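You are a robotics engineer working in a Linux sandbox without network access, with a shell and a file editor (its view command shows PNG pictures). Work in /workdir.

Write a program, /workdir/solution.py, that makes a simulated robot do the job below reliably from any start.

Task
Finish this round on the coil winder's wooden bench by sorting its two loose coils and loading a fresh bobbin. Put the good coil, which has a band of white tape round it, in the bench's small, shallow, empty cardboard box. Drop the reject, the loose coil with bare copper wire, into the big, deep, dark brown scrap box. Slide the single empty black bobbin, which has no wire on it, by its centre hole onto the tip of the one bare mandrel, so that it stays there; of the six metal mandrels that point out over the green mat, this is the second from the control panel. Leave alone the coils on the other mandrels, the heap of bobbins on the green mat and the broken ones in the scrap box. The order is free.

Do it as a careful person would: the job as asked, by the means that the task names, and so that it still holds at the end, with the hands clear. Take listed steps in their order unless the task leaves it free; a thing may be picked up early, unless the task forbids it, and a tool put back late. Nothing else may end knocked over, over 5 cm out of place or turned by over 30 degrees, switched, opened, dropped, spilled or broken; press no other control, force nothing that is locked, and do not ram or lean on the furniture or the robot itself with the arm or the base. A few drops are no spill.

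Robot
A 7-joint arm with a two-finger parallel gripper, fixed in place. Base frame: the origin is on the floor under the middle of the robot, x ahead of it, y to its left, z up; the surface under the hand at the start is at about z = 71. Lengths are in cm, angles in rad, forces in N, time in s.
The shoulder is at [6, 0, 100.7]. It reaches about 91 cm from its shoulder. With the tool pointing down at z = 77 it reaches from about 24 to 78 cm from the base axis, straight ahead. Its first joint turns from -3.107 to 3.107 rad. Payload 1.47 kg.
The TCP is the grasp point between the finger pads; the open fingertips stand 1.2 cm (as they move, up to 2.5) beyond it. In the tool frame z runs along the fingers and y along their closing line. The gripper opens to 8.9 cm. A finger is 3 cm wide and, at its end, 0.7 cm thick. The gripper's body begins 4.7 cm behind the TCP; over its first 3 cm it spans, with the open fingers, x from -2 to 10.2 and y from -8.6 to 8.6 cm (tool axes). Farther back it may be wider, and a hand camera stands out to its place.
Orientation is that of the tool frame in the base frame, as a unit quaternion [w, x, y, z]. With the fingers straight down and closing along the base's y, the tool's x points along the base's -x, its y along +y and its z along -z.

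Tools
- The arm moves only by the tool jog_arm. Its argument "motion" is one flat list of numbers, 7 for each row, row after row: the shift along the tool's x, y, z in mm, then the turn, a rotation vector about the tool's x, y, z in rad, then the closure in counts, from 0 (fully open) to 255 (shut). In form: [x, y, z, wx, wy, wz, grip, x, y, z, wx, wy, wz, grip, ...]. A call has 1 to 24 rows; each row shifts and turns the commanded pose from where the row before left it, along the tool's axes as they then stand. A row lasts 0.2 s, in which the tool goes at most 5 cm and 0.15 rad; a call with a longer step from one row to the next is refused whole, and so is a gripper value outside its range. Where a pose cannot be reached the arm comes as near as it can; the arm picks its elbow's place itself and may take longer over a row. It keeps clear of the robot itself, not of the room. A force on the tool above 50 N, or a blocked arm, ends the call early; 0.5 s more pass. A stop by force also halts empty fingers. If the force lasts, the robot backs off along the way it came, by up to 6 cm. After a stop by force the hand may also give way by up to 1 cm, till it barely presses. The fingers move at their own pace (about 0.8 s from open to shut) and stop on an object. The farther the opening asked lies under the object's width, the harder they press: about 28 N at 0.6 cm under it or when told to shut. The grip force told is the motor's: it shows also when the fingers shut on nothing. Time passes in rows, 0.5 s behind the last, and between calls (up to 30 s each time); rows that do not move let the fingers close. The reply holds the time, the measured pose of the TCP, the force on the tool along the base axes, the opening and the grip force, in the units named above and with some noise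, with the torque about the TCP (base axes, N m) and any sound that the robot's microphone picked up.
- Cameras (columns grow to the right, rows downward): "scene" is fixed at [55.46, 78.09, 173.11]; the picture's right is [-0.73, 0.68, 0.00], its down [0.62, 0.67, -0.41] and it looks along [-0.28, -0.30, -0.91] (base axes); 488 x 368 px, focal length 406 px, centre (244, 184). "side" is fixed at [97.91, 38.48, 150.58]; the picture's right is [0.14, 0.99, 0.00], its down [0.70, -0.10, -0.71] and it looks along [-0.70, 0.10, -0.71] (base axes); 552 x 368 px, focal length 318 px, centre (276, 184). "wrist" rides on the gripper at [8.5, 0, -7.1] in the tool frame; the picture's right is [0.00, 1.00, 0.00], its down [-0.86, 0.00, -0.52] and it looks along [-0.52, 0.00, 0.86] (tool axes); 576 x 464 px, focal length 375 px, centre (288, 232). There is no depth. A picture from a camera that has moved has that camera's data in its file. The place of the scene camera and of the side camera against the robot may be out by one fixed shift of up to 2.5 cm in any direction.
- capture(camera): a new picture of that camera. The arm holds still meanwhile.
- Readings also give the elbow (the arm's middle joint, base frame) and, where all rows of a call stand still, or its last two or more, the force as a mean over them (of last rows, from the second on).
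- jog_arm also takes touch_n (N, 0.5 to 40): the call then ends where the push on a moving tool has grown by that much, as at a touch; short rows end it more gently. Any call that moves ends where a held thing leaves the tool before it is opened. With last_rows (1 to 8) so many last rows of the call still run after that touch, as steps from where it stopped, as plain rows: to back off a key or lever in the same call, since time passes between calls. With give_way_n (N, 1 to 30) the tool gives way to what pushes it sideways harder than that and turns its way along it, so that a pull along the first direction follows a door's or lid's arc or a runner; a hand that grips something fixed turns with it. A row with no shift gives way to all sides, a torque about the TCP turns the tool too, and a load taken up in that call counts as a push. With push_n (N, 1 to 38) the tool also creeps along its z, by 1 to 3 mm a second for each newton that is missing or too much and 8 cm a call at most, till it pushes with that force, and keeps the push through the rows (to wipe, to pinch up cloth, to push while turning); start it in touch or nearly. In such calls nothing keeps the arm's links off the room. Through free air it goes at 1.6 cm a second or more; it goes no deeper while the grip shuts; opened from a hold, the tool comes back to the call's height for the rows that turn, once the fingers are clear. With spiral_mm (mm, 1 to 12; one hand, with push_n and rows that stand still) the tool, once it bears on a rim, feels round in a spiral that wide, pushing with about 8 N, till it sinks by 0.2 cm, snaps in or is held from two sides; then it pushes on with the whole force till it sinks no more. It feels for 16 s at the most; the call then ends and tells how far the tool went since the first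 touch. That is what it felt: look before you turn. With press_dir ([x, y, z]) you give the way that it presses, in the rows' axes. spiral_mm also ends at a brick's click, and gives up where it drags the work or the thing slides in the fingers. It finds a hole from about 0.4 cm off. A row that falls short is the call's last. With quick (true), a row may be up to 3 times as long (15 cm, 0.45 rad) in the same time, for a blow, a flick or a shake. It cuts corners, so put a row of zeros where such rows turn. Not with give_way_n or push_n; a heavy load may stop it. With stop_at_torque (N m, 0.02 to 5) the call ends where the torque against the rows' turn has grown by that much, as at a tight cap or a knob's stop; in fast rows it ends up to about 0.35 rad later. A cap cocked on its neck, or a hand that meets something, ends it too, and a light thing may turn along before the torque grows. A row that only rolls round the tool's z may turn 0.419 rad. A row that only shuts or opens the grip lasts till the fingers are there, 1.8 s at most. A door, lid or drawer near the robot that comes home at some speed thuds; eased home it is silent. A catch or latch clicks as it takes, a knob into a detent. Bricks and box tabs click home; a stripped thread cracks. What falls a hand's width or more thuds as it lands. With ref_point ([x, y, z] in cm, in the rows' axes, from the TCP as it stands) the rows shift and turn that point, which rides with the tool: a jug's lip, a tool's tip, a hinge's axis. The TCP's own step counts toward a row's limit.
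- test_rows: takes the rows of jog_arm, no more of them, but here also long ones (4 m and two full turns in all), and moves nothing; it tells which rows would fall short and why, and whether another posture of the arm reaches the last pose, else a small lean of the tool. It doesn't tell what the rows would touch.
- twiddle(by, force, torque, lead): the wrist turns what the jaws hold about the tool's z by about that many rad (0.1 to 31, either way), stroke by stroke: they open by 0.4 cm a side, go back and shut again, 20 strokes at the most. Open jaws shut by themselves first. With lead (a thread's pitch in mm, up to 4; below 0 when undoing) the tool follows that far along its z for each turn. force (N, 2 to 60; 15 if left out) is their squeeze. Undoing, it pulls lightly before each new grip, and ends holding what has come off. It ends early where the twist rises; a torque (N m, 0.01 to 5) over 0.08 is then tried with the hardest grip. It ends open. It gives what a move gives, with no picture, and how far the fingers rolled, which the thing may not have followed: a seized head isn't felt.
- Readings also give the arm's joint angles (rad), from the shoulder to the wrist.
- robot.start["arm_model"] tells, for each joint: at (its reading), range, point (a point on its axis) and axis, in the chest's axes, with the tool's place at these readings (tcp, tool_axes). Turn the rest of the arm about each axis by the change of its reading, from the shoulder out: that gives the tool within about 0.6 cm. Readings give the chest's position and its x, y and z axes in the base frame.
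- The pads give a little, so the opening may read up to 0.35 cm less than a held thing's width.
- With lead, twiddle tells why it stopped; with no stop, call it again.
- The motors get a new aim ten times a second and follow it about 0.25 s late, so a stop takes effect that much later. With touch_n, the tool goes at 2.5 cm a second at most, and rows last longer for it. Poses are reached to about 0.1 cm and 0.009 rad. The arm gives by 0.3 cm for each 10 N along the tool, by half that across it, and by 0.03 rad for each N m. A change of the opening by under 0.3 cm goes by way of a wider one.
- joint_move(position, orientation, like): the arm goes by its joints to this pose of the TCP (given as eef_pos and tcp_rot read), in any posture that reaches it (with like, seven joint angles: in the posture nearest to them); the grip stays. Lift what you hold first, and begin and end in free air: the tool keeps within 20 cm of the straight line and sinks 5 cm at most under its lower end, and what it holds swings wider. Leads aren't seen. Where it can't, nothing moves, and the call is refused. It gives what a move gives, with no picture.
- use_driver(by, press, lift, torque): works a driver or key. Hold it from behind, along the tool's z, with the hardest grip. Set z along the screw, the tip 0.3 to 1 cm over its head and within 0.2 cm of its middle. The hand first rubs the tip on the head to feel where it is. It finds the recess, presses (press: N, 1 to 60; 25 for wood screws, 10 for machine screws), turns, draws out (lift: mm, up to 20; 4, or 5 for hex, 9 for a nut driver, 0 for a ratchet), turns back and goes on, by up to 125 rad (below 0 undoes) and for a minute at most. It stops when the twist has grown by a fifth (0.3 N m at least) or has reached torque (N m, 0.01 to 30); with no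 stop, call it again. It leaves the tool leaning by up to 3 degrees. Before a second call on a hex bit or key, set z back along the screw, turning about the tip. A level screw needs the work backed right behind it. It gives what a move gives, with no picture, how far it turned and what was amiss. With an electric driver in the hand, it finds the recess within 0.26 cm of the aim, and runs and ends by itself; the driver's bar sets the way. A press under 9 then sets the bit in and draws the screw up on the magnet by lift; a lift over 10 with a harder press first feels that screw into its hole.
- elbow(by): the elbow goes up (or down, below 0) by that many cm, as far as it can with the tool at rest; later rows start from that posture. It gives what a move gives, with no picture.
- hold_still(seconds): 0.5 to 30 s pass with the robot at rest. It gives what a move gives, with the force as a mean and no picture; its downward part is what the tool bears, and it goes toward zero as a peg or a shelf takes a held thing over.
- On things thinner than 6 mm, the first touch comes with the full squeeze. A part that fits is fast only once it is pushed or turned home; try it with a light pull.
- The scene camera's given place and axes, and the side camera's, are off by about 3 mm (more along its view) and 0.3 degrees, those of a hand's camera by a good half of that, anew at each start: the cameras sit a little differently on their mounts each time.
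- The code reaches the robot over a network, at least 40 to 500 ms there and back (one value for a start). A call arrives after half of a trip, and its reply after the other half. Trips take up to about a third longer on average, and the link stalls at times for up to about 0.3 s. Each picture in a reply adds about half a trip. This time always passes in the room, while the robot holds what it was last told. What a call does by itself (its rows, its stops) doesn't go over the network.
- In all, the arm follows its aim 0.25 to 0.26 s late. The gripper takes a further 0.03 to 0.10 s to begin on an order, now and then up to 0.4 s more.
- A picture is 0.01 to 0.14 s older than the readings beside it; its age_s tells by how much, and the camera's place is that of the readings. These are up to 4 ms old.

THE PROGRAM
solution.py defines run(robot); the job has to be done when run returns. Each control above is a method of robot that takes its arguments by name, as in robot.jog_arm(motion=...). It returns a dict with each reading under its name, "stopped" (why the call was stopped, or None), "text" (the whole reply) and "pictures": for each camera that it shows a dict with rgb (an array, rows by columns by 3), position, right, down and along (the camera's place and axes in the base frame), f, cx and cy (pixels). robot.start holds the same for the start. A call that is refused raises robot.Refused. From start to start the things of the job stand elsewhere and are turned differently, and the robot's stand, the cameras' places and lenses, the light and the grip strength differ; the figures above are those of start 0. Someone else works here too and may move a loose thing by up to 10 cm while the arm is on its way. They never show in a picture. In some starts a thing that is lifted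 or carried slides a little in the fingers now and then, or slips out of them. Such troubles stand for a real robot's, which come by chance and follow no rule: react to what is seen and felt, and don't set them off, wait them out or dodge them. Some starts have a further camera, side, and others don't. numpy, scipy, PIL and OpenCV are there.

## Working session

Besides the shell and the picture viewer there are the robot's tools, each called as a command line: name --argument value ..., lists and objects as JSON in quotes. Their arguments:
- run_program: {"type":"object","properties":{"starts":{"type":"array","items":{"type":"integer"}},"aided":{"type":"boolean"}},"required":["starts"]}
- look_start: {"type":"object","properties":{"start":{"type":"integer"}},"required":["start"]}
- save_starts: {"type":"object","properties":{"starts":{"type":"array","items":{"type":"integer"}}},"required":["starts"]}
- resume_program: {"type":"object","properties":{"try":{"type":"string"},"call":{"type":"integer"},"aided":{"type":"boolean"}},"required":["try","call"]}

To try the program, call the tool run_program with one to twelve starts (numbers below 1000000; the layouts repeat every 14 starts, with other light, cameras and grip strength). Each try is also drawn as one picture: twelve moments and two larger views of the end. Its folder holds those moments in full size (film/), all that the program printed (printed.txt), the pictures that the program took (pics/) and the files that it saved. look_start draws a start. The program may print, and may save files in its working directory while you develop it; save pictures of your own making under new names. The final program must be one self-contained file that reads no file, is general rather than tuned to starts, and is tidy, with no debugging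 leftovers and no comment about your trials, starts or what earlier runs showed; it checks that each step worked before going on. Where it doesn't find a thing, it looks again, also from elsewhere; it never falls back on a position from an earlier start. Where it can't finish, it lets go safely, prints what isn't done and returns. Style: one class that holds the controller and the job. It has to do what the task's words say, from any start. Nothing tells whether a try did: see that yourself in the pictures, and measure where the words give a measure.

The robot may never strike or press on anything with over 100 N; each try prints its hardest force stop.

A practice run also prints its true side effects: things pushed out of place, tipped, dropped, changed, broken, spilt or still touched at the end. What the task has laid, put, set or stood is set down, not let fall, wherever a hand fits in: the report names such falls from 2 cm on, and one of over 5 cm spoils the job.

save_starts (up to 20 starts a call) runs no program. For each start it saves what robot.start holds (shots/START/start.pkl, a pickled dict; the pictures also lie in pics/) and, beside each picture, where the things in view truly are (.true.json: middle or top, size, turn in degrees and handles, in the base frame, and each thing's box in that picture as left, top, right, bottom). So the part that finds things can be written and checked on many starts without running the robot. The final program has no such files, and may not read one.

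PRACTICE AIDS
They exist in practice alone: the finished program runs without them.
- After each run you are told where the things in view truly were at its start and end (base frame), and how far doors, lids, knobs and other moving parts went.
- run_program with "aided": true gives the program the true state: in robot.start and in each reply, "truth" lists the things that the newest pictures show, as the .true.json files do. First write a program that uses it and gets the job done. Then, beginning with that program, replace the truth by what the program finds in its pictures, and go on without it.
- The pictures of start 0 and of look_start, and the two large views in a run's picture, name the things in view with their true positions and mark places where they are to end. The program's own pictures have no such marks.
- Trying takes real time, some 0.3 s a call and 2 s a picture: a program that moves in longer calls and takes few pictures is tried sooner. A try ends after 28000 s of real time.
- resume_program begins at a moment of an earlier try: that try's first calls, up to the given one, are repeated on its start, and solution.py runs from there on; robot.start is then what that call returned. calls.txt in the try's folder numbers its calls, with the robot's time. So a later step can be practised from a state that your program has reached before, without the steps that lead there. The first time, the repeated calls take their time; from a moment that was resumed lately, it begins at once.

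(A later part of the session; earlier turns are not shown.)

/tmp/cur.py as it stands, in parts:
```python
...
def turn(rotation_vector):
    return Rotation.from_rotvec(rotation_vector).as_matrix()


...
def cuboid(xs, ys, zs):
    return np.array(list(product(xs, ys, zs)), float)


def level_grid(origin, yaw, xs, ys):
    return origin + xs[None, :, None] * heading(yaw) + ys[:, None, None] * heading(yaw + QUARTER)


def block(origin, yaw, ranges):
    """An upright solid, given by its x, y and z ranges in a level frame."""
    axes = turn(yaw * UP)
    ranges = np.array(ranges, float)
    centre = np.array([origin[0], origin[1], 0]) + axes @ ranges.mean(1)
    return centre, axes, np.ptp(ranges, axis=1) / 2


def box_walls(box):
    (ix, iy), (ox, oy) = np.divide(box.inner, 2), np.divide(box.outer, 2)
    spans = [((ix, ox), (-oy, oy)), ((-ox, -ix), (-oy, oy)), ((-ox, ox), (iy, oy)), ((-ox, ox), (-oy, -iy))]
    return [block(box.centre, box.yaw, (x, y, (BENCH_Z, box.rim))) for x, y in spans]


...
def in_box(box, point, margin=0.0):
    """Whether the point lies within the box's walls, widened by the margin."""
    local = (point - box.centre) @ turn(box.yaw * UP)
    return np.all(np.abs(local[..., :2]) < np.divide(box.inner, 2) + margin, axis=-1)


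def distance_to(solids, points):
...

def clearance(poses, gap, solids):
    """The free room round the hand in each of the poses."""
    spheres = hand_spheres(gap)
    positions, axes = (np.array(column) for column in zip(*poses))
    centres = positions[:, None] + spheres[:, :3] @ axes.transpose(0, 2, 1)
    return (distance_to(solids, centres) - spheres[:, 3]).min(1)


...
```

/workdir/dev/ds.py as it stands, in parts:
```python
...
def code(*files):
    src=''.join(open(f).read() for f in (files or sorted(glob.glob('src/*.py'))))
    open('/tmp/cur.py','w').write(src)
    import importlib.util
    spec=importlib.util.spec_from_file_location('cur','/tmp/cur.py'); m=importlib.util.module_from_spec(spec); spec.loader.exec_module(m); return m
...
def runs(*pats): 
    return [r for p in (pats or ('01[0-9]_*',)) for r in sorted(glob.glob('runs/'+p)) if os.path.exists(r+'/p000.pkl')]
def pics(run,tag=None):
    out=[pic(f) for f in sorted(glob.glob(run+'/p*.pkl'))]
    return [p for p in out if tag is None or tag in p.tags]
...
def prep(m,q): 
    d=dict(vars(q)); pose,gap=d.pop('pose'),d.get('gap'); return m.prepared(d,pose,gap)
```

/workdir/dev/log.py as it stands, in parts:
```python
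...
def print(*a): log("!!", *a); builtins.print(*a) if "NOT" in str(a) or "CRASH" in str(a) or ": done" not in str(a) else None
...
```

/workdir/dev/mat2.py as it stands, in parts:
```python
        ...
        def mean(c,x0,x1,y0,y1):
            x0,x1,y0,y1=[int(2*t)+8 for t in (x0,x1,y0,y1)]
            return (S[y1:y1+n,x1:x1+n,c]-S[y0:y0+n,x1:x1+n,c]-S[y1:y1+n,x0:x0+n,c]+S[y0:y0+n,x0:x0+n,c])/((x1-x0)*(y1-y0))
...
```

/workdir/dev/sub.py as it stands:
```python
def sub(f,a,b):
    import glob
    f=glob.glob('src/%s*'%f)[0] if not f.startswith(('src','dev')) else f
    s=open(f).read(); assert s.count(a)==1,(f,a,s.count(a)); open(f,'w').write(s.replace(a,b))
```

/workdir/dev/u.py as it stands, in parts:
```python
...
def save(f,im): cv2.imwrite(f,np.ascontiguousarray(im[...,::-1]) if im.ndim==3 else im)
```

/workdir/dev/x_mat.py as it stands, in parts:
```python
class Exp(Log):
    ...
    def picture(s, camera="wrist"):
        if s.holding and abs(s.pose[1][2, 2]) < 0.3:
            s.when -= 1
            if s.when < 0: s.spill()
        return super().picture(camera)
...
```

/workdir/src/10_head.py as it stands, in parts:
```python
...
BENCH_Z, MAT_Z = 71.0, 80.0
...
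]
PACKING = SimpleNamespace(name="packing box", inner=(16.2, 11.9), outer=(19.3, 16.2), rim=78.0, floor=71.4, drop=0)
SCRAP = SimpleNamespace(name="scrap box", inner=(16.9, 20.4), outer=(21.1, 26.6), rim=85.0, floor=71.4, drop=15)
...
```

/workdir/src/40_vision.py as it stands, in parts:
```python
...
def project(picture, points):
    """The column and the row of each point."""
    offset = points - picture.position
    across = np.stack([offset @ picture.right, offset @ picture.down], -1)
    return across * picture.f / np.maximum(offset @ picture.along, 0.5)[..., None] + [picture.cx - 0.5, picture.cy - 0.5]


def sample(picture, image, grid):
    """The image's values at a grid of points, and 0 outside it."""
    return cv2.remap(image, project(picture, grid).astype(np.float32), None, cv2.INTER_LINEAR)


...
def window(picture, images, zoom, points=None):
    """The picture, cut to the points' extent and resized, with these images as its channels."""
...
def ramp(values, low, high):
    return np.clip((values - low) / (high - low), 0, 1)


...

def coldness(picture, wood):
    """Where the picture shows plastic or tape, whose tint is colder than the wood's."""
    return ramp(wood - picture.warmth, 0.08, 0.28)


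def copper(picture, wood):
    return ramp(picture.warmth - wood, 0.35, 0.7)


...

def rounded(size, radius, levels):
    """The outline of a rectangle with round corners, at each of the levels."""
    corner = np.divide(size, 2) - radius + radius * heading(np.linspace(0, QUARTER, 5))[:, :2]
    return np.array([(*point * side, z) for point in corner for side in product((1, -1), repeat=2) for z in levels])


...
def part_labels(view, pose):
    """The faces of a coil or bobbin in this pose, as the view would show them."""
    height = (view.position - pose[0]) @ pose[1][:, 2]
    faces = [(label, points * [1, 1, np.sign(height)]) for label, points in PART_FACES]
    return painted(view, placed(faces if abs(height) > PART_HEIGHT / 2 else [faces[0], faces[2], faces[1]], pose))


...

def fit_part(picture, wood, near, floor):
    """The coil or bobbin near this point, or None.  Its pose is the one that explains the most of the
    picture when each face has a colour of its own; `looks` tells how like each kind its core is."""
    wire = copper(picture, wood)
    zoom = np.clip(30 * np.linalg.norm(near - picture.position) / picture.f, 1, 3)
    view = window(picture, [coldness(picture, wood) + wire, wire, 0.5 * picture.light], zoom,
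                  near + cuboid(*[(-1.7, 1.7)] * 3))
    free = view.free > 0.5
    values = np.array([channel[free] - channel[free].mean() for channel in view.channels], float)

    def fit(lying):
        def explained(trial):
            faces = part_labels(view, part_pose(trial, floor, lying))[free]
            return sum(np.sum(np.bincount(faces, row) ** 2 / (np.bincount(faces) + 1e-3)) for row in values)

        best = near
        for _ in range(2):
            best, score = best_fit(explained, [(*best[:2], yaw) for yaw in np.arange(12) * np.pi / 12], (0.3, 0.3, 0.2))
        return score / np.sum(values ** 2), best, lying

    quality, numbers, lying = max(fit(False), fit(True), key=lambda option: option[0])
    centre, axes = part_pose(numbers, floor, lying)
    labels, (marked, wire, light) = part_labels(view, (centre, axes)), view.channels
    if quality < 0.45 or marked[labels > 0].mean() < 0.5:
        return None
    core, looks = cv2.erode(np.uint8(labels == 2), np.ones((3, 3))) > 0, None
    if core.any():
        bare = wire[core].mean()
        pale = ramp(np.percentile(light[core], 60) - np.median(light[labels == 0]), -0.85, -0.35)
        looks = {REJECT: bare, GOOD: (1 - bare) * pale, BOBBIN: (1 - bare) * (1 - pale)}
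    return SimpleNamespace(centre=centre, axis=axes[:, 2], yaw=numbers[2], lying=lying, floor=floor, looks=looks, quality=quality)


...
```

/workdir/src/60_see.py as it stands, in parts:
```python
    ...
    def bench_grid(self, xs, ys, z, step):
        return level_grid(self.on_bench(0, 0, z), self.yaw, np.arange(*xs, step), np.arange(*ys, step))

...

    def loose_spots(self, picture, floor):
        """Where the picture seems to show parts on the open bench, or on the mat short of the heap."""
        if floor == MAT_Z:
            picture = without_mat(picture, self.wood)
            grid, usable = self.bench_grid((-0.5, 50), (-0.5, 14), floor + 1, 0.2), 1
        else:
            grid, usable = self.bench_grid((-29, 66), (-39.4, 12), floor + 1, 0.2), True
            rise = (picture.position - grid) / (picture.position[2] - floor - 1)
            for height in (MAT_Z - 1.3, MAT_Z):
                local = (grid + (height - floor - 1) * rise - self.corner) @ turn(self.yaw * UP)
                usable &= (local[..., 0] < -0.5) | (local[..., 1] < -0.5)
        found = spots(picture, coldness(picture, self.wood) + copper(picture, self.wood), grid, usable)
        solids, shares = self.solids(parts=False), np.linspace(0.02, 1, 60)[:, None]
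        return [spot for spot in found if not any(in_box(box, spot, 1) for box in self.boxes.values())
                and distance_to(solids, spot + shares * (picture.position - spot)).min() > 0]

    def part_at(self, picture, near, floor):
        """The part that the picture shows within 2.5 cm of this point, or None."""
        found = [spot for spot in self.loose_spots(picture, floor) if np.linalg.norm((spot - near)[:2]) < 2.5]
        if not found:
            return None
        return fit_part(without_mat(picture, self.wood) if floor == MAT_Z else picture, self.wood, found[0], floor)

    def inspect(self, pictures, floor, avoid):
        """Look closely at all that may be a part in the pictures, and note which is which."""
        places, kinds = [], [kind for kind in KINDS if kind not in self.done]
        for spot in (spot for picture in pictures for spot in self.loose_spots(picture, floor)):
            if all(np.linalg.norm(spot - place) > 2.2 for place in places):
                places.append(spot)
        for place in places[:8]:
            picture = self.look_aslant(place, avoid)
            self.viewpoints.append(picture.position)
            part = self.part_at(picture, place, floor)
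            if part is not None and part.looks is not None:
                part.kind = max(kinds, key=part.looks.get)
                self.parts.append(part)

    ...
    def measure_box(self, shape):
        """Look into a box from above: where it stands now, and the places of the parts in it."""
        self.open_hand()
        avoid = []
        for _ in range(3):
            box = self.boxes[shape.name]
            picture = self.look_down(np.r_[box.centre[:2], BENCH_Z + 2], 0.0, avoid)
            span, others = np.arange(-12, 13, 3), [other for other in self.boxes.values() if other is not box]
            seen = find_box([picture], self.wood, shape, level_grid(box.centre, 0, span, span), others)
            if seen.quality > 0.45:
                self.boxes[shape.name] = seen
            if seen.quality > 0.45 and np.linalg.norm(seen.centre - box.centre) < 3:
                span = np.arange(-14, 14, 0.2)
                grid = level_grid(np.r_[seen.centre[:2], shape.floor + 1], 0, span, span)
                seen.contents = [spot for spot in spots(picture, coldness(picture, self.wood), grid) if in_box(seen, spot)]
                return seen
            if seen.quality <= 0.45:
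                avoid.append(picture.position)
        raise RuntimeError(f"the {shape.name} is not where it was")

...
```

View /tmp/o.png

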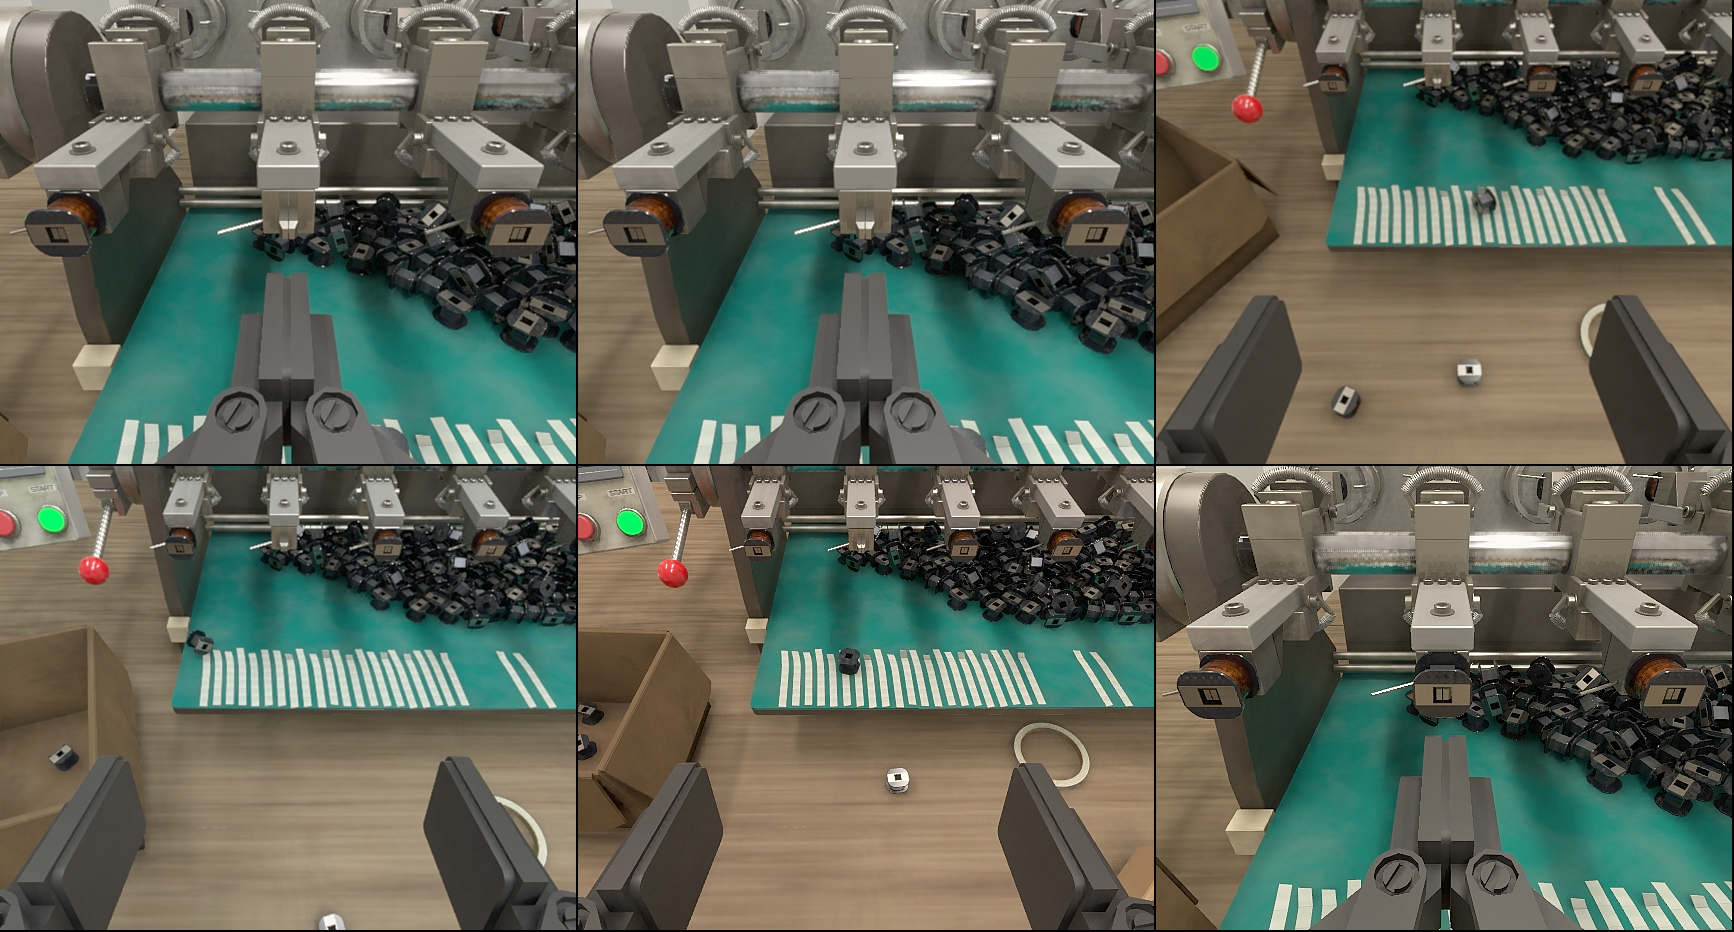

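```bash
cd /workdir; cp -r src /tmp/src_v1; python3 - <<'E'
import sys; sys.path.insert(0,'dev')
from sub import sub
s=open('src/40_vision.py').read()
a=s.index('def coldness('); b=s.index('def rounded(')
s=s[:a]+'''def seen_points(picture, z):
    """Where the rays of every fourth pixel meet this level."""
    rows, columns = np.mgrid[2:picture.free.shape[0]:4, 2:picture.free.shape[1]:4][..., None]
    rays = picture.f * picture.along + (columns - picture.cx) * picture.right + (rows - picture.cy) * picture.down
    return picture.position + rays * (z - picture.position[2]) / np.minimum(rays[..., 2:], -1e-3)


def on_ground(picture, ground):
    """The picture with only the ground left free, and with maps of what stands out from that: `wire` is
    coppery, `shade` is darker, and `marked` is either of these or colder.  The green mat counts as ground."""
    view, green = SimpleNamespace(**vars(picture)), ramp(picture.greenness, 0.3, 0.6)
    view.free = picture.free * cv2.resize(np.float32(ground), picture.free.shape[::-1], interpolation=cv2.INTER_NEAREST)
    plain, light = picture.warmth[view.free > green], picture.light + 0.6 * green
    tint = picture.warmth - (np.median(plain) if plain.size else 0)
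    level = cv2.blur(light * view.free, (121, 121)) / (cv2.blur(view.free, (121, 121)) + 1e-6)
    view.wire, view.shade = ramp(tint, 0.35, 0.7), (level - light) * (1 - green)
    view.marked = np.max([view.wire, ramp(-tint, 0.08, 0.28) * (1 - green), ramp(view.shade, 0.4, 0.75)], axis=0)
    return view


def spots(view, grid):
    """The points of a level grid at which a part-sized marked patch stands by itself."""
    step = np.linalg.norm(grid[0, 1] - grid[0, 0])
    distance = np.hypot(*np.mgrid[-3.2:3.3:step, -3.2:3.3:step])
    maps = np.dstack([sample(view, image, grid) for image in (view.marked * view.free, view.free)])
    middle, ring = (cv2.filter2D(maps, -1, np.float32(mask) / mask.sum())
                    for mask in (distance < 1.05, np.abs(distance - 2.7) < 0.4))
    score = middle[..., 0] / np.maximum(middle[..., 1], 0.8) - 1.5 * ring[..., 0] / (ring[..., 1] + 0.02)
    score = cv2.GaussianBlur(np.where(ring[..., 1] > 0.3, score, 0), (0, 0), 0.4 / step)
    peaks = (score > 0.45) & (score == cv2.dilate(score, np.uint8(distance < 2.2)))
    spots.scores = np.sort(score[peaks])[::-1]
    return list(grid[peaks][np.argsort(-score[peaks])])


'''+s[b:]
open('src/40_vision.py','w').write(s)
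sub('40','def fit_part(picture, wood, near, floor):','def fit_part(view, near, floor):')
sub('40','''    wire = copper(picture, wood)
    zoom = np.clip(30 * np.linalg.norm(near - picture.position) / picture.f, 1, 3)
    view = window(picture, [coldness(picture, wood) + wire, wire, 0.5 * picture.light], zoom,
                  near + cuboid(*[(-1.7, 1.7)] * 3))
''','''    zoom = np.clip(30 * np.linalg.norm(near - view.position) / view.f, 1, 3)
    view = window(view, [view.marked, view.wire, 0.5 * view.shade], zoom, near + cuboid(*[(-1.7, 1.7)] * 3))
''')
sub('40','''(marked, wire, light) = part_labels(view, (centre, axes)), view.channels
    if quality < 0.45 or marked[labels > 0].mean() < 0.5:''','''(marked, wire, shade) = part_labels(view, (centre, axes)), view.channels
    fit_part.q = quality, marked[(labels > 0) & free].mean()
    if quality < 0.45 or marked[(labels > 0) & free].mean() < 0.5:''')
sub('40','''np.ones((3, 3))) > 0, None''','''np.ones((3, 3))) * free > 0, None''')
sub('40','''np.percentile(light[core], 60) - np.median(light[labels == 0]), -0.85, -0.35)''','''np.median(shade[(labels == 0) & free]) - np.percentile(shade[core], 40), -0.85, -0.35)''')
sub('20','''def clearance(poses''','''def screened(solids, eye, points):
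    """Whether a solid stands between the eye and each of the points."""
    hidden = np.zeros(points.shape[:-1], bool)
    for centre, axes, half in solids:
        start, way = (eye - centre) @ axes, (points - eye) @ axes + 1e-9
        shares = (-half - start) / way, (half - start) / way
        enter, leave = np.minimum(*shares).max(-1), np.maximum(*shares).min(-1)
        hidden |= np.maximum(enter, 0) < np.minimum(leave, 1)
    return hidden


def clearance(poses''')
s=open('src/60_see.py').read()
a=s.index('    def loose_spots('); b=s.index('    def inspect(')
s=s[:a]+'''    def loose_spots(self, picture, floor):
        """The picture's view of the open bench, or of the mat short of the heap, and what may be parts there."""
        xs, ys = OPEN_GROUND[floor]
        points = seen_points(picture, floor + 0.5)
        ground = distance_to([block(self.corner, self.yaw, (xs, ys, (floor, floor + 1)))], points) < 0
        for box in self.boxes.values():
            ground &= ~in_box(box, points, 1)
        solids = [(centre, axes, half + 0.3) for centre, axes, half in self.solids(parts=False)]
        view = on_ground(picture, ground & ~screened(solids, picture.position, points))
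        return view, spots(view, self.bench_grid(xs, ys, floor + 1, 0.2))

    def part_at(self, picture, near, floor):
        """The part that the picture shows within 2.5 cm of this point, or None."""
        view, found = self.loose_spots(picture, floor)
        found = [spot for spot in found if np.linalg.norm((spot - near)[:2]) < 2.5]
        return fit_part(view, found[0], floor) if found else None

    def contents(self, picture, box):
        """The places of the parts that the picture shows in the box."""
        points, span = seen_points(picture, box.floor + 1), np.arange(-14, 14, 0.2)
        view = on_ground(picture, in_box(box, points) & ~screened(box_walls(box), picture.position, points))
        return spots(view, level_grid(np.r_[box.centre[:2], box.floor + 1], 0, span, span))

'''+s[b:]
open('src/60_see.py','w').write(s)
sub('60','self.loose_spots(picture, floor)):','self.loose_spots(picture, floor)[1]):')
sub('60','''                span = np.arange(-14, 14, 0.2)
                grid = level_grid(np.r_[seen.centre[:2], shape.floor + 1], 0, span, span)
                seen.contents = [spot for spot in spots(picture, coldness(picture, self.wood), grid) if in_box(seen, spot)]
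''','''                seen.contents = self.contents(picture, seen)
''')
sub('10','''PACKING = Simple''','''OPEN_GROUND = {BENCH_Z: ((-29, 66), (-39.4, 12)), MAT_Z: ((0.3, 50), (0.3, 13))}  # where a loose part may be
PACKING = Simple''')
E
cat > dev/t_spot.py <<'E'
import sys; sys.path.insert(0,'dev')
from ds import *
m=code()
NAMES = {m.GOOD: "taped coil", m.REJECT: "loosely wound reject coil", m.BOBBIN: "empty bobbin"}
def ctl(q):
    s=object.__new__(m.CoilRound); s.corner,s.yaw=q.corner,q.yaw; s.parts=[]
    s.boxes={k:SimpleNamespace(**b) for k,b in q.boxes.items()}; return s
if __name__=='__main__':
  mode=sys.argv[1]
  for r in runs(*sys.argv[2:]):
    P=pics(r); print(r)
    for i,q in enumerate(P):
        tags=[t for t in q.tags if t!='picture']
        if q.corner is None: continue
        if not q.boxes: q.boxes=next((p.boxes for p in P[i:] if p.boxes),{}); 
        if 'overview' in tags: n=next((p for p in P[i:] if 'overview' not in p.tags),q); q.corner,q.yaw=n.corner,n.yaw
        s=ctl(q); p=prep(m,q); B=lambda x:((x-q.corner)@m.turn(q.yaw*m.UP))[:2]
        f=lambda S:' '.join('(%.0f %.0f %.2f)'%(*B(x),c) for x,c in zip(S,m.spots.scores))
        if 'o' in mode and 'overview' in tags: print(' ',i,'ov',f(s.loose_spots(p,71.)[1]))
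        if 'm' in mode and tags[1:3]==['look_down','locate']: print(' ',i,'mat',f(s.loose_spots(p,80.)[1]))
        if 'b' in mode and 'measure_box' in tags:
            n=P[min(i+1,len(P)-1)]
            b=min((SimpleNamespace(**b) for b in n.boxes.values()),key=lambda b:np.linalg.norm(m.project(p,b.centre)-[288,232]))
            print(' ',i,b.name,f(s.contents(p,b)))
        if 'f' in mode and ('look_aslant' in tags or tags[0]=='pick'):
            for floor in (71.,80.):
                v,S=s.loose_spots(p,floor); sc=m.spots.scores
                if not S: continue
                k=np.argmin([np.linalg.norm(m.project(p,x)-[288,300]) for x in S]); t0=time.time()
                t=m.fit_part(v,S[k],floor)
                print(' ',i,tags[0][:4],'F%d'%floor,'s%.2f'%sc[k],'q%.2f c%.2f'%m.fit_part.q,t and '%s %.0f ly%d %s'%(t.centre[:2],np.degrees(t.yaw)%180,t.lying,t.looks and np.array([t.looks[k] for k in m.KINDS])))
E
python3 dev/t_spot.py omb '020_start402' '020_start404' '021_start41*' '019_start40[57]' | cut -c1-150 | awk 'NR<150'
```

```text
runs/020_start402
  1 ov (9 -26 0.92) (7 -17 0.92) (16 -2 0.90)
  2 ov (17 -2 0.93) (7 -17 0.90) (9 -26 0.88) (32 4 0.46)
  3 ov (16 -2 0.92) (7 -17 0.88)
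  7 packing box (21 -21 0.52) (35 -24 0.47)
  9 packing box (35 -25 0.51) (21 -21 0.49)
  10 ov (9 -26 0.89) (7 -16 0.82) (15 -1 0.64)
  11 ov (7 -17 0.90) (10 -26 0.87) (16 -2 0.69) (32 3 0.51)
  12 ov (16 -2 0.81) (8 -16 0.53)
  17 mat 
  18 ov (9 -26 0.87) (16 -2 0.77)
  19 ov (10 -26 0.93) (7 -17 0.91) (16 -2 0.79)
  20 ov (8 -16 0.85) (16 -2 0.84)
  24 mat 
  25 ov (8 -26 0.89) (6 -16 0.80) (14 -1 0.64)
  26 ov (6 -17 0.94) (9 -26 0.94) (15 -2 0.76)
  27 ov (6 -17 0.86) (16 -2 0.86) (9 -26 0.81)
  32 mat 
  33 scrap box (-9 6 0.90) (-17 5 0.89) (-18 10 0.89) (-5 10 0.69) (-6 -5 0.56)
  35 scrap box (-9 6 0.91) (-17 5 0.89) (-18 10 0.89) (-5 10 0.70) (-6 -5 0.55)
  36 ov (16 -2 0.84) (14 -10 0.80)
  37 ov (10 -26 0.88) (14 -10 0.75) (16 -2 0.66) (32 4 0.47)
  38 ov (9 -26 0.88) (14 -10 0.77) (15 -2 0.70) (2 5 0.46)
  42 mat 
  43 ov (10 -26 0.93) (16 -2 0.77) (14 -10 0.75)
  44 ov (10 -26 0.93) (16 -2 0.78) (14 -10 0.53)
  45 ov (14 -10 0.82) (16 -2 0.82)
  49 mat 
  50 ov (9 -26 0.89) (14 -10 0.79) (15 -1 0.63)
  51 ov (10 -26 0.91) (14 -10 0.73) (16 -2 0.73)
  52 ov 
  56 mat 
  58 ov (1 -21 0.80) (14 -10 0.77) (15 -1 0.63) (38 -2 0.46)
  59 ov (1 -21 0.92) (16 -2 0.68) (14 -10 0.64) (32 4 0.47)
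  60 ov (1 -21 0.92) (16 -2 0.82) (14 -10 0.82)
runs/020_start404
  1 ov (18 -20 0.92) (-8 -25 0.91)
  2 ov (-8 -25 0.94) (18 -20 0.94) (12 -31 0.88)
  3 ov (12 -31 0.94) (18 -20 0.93)
  7 packing box 
  9 packing box 
  10 ov (12 -31 0.94) (9 -11 0.90)
  11 ov (-8 -25 0.95) (10 -11 0.93) (12 -31 0.89)
  12 ov (10 -11 0.93) (-8 -25 0.92)
  16 packing box 
  19 packing box (45 -30 0.90)
  20 scrap box (-11 -6 0.93) (-20 -5 0.90) (-20 1 0.88) (-7 -3 0.46)
  22 scrap box (-11 -6 0.93) (-20 -5 0.90) (-20 0 0.88) (-7 -3 0.45)
  23 ov (-8 -30 0.78)
  24 ov (12 -31 0.90)
  25 ov (12 -31 0.94)
  28 mat 
  29 ov (12 -31 0.92)
  30 ov (12 -31 0.92) (-8 -30 0.82)
  31 ov 
  33 mat 
  34 ov (12 -31 0.93)
  35 ov (12 -31 0.92)
  36 ov (-8 -30 0.65)
  39 mat 
  41 ov 
  42 ov 
  43 ov (-8 -30 0.80)
  45 mat 
  46 ov 
  47 ov (-8 -30 0.78)
  48 ov 
  49 mat 
  50 ov (12 5 0.47)
  51 ov 
  52 ov (-9 -30 0.70)
  54 mat 
runs/021_start410
  1 ov (17 -20 0.92) (0 -25 0.81)
  2 ov (17 -20 0.94) (1 -25 0.90) (12 -34 0.89)
  3 ov (17 -20 0.94) (12 -34 0.93)
  9 ov (17 -20 0.91) (-0 -25 0.66)
  10 ov (17 -20 0.94) (1 -25 0.90)
  11 ov (17 -20 0.94)
  14 mat (3 9 0.57)
  15 ov (17 -20 0.94)
  16 ov (17 -20 0.93) (1 -25 0.91)
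  17 ov (17 -20 0.92) (-0 -25 0.66)
  20 mat (3 9 0.56)
  21 ov (17 -20 0.94)
  22 ov (17 -20 0.94) (1 -25 0.90)
  23 ov (17 -20 0.91) (0 -25 0.70)
  26 mat (3 9 0.54)
  27 ov (17 -20 0.94)
  28 ov (17 -20 0.93) (1 -25 0.91)
  29 ov (17 -20 0.91) (-0 -25 0.54)
  32 mat (3 9 0.56)
  33 ov (17 -20 0.94)
  34 ov (17 -20 0.94) (1 -25 0.90)
  35 ov (17 -20 0.91) (0 -25 0.78)
  38 mat (3 9 0.60)
  39 ov (17 -20 0.94)
  40 ov (17 -20 0.94) (1 -25 0.90)
  41 ov (17 -20 0.92) (0 -25 0.62)
  44 mat (3 9 0.55)
  45 ov (17 -20 0.94)
  46 ov (17 -20 0.94) (1 -25 0.90)
  47 ov (17 -20 0.91) (0 -25 0.71)
  50 mat (3 9 0.57)
runs/021_start411
  1 ov (-6 -17 0.91) (17 -5 0.90)
  2 ov (17 -5 0.94) (-6 -17 0.93) (12 -21 0.90)
  3 ov (12 -21 0.93) (17 -5 0.90)
  10 ov (-6 -17 0.92) (17 -5 0.90)
  11 ov (17 -5 0.94) (-6 -17 0.93)
  12 ov (17 -5 0.89)
  15 mat (11 6 0.80)
  16 ov (17 -5 0.89)
  17 ov (17 -5 0.93) (-6 -17 0.93)
  18 ov (17 -5 0.89) (-6 -17 0.88)
  21 mat (11 7 0.79)
  22 ov (17 -5 0.89)
  23 ov (17 -5 0.93) (-6 -17 0.93)
  24 ov (17 -5 0.90) (-6 -17 0.89)
  27 mat (11 6 0.79)
  28 ov (17 -5 0.89)
  29 ov (17 -5 0.94) (-6 -17 0.92)
  30 ov (-6 -17 0.90) (17 -5 0.90)
  33 mat (11 7 0.79)
  34 ov (17 -5 0.91)
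  35 ov (17 -5 0.94) (-6 -17 0.93)
  36 ov (-6 -17 0.91) (17 -5 0.89)
  39 mat (11 7 0.79)
  40 ov (17 -5 0.89)
  41 ov (17 -5 0.94) (-6 -17 0.92)
  42 ov (-6 -17 0.92) (17 -5 0.89)
  45 mat (11 7 0.79)
  46 ov (17 -5 0.90)
  47 ov (17 -5 0.94) (-6 -17 0.93)
  48 ov (-6 -17 0.92) (17 -5 0.90)
  51 mat (11 6 0.78)
runs/019_start405
  1 ov (15 -23 0.93) (6 -32 0.92)
  2 ov (15 -23 0.92) (6 -32 0.87) (-7 -29 0.64)
  3 ov (-7 -29 0.93)
  7 packing box 
  10 packing box (31 -31 0.88)
  11 scrap box (-20 -11 0.91) (-11 -16 0.91) (-11 -11 0.90) (-4 -4 0.65) (-7 -19 0.49)
  14 scrap box (-20 -11 0.91) (-11 -16 0.91) (-16 -6 0.91) (-11 -11 0.89) (-3 -4 0.65) (-6 -19 0.47)
runs/019_start407
  1 ov (16 -16 0.91)
  2 ov (16 -16 0.95) (5 -22 0.89) (10 -37 0.87)
  3 ov (16 -16 0.92) (5 -21 0.88) (10 -37 0.88)
  7 packing box 
```

```bash
cd /workdir; cat > dev/t_map.py <<'E'
import sys; sys.path.insert(0,'dev')
from t_spot import *
ims=[]
for a in sys.argv[1:]:
    if '_' in a: r=a; continue
    mode,i=a[0],int(a[1:]); q=pic(f'runs/{r}/p{i:03d}.pkl'); n=pic(f'runs/{r}/p{i+1:03d}.pkl')
    if not q.boxes: q.boxes=pic(f'runs/{r}/p005.pkl').boxes
    s=ctl(q); p=prep(m,q)
    if mode=='b':
        b=min((SimpleNamespace(**b) for b in n.boxes.values()),key=lambda b:np.linalg.norm(m.project(p,b.centre)-[288,232]))
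        og=m.on_ground; keep=[]; m.on_ground=lambda *a:(keep.append(og(*a)),keep[-1])[1]; S=s.contents(p,b); v=keep[0]; m.on_ground=og
    else: v,S=s.loose_spots(p,{'o':71.,'m':80.}[mode])
    a_=gam(q.rgb).copy(); b_=np.dstack([v.marked*v.free*255,v.marked*v.free*255*(1-v.wire),(1-v.free)*90+v.marked*v.free*255*(m.ramp(v.shade,.4,.75)<v.marked)]).astype(np.uint8)
    for x in S: cv2.circle(b_,tuple(np.int32(m.project(p,x))),22,(0,255,0))
    ims.append(np.hstack([a_[:400,60:516],b_[:400,60:516]]))
save('/tmp/o.png',grid(ims,2))
E
python3 dev/t_map.py 020_start402 b7 b33 o12 o44 021_start410 m14 o29 019_start405 b14 o2
```

```text
(no output)
```

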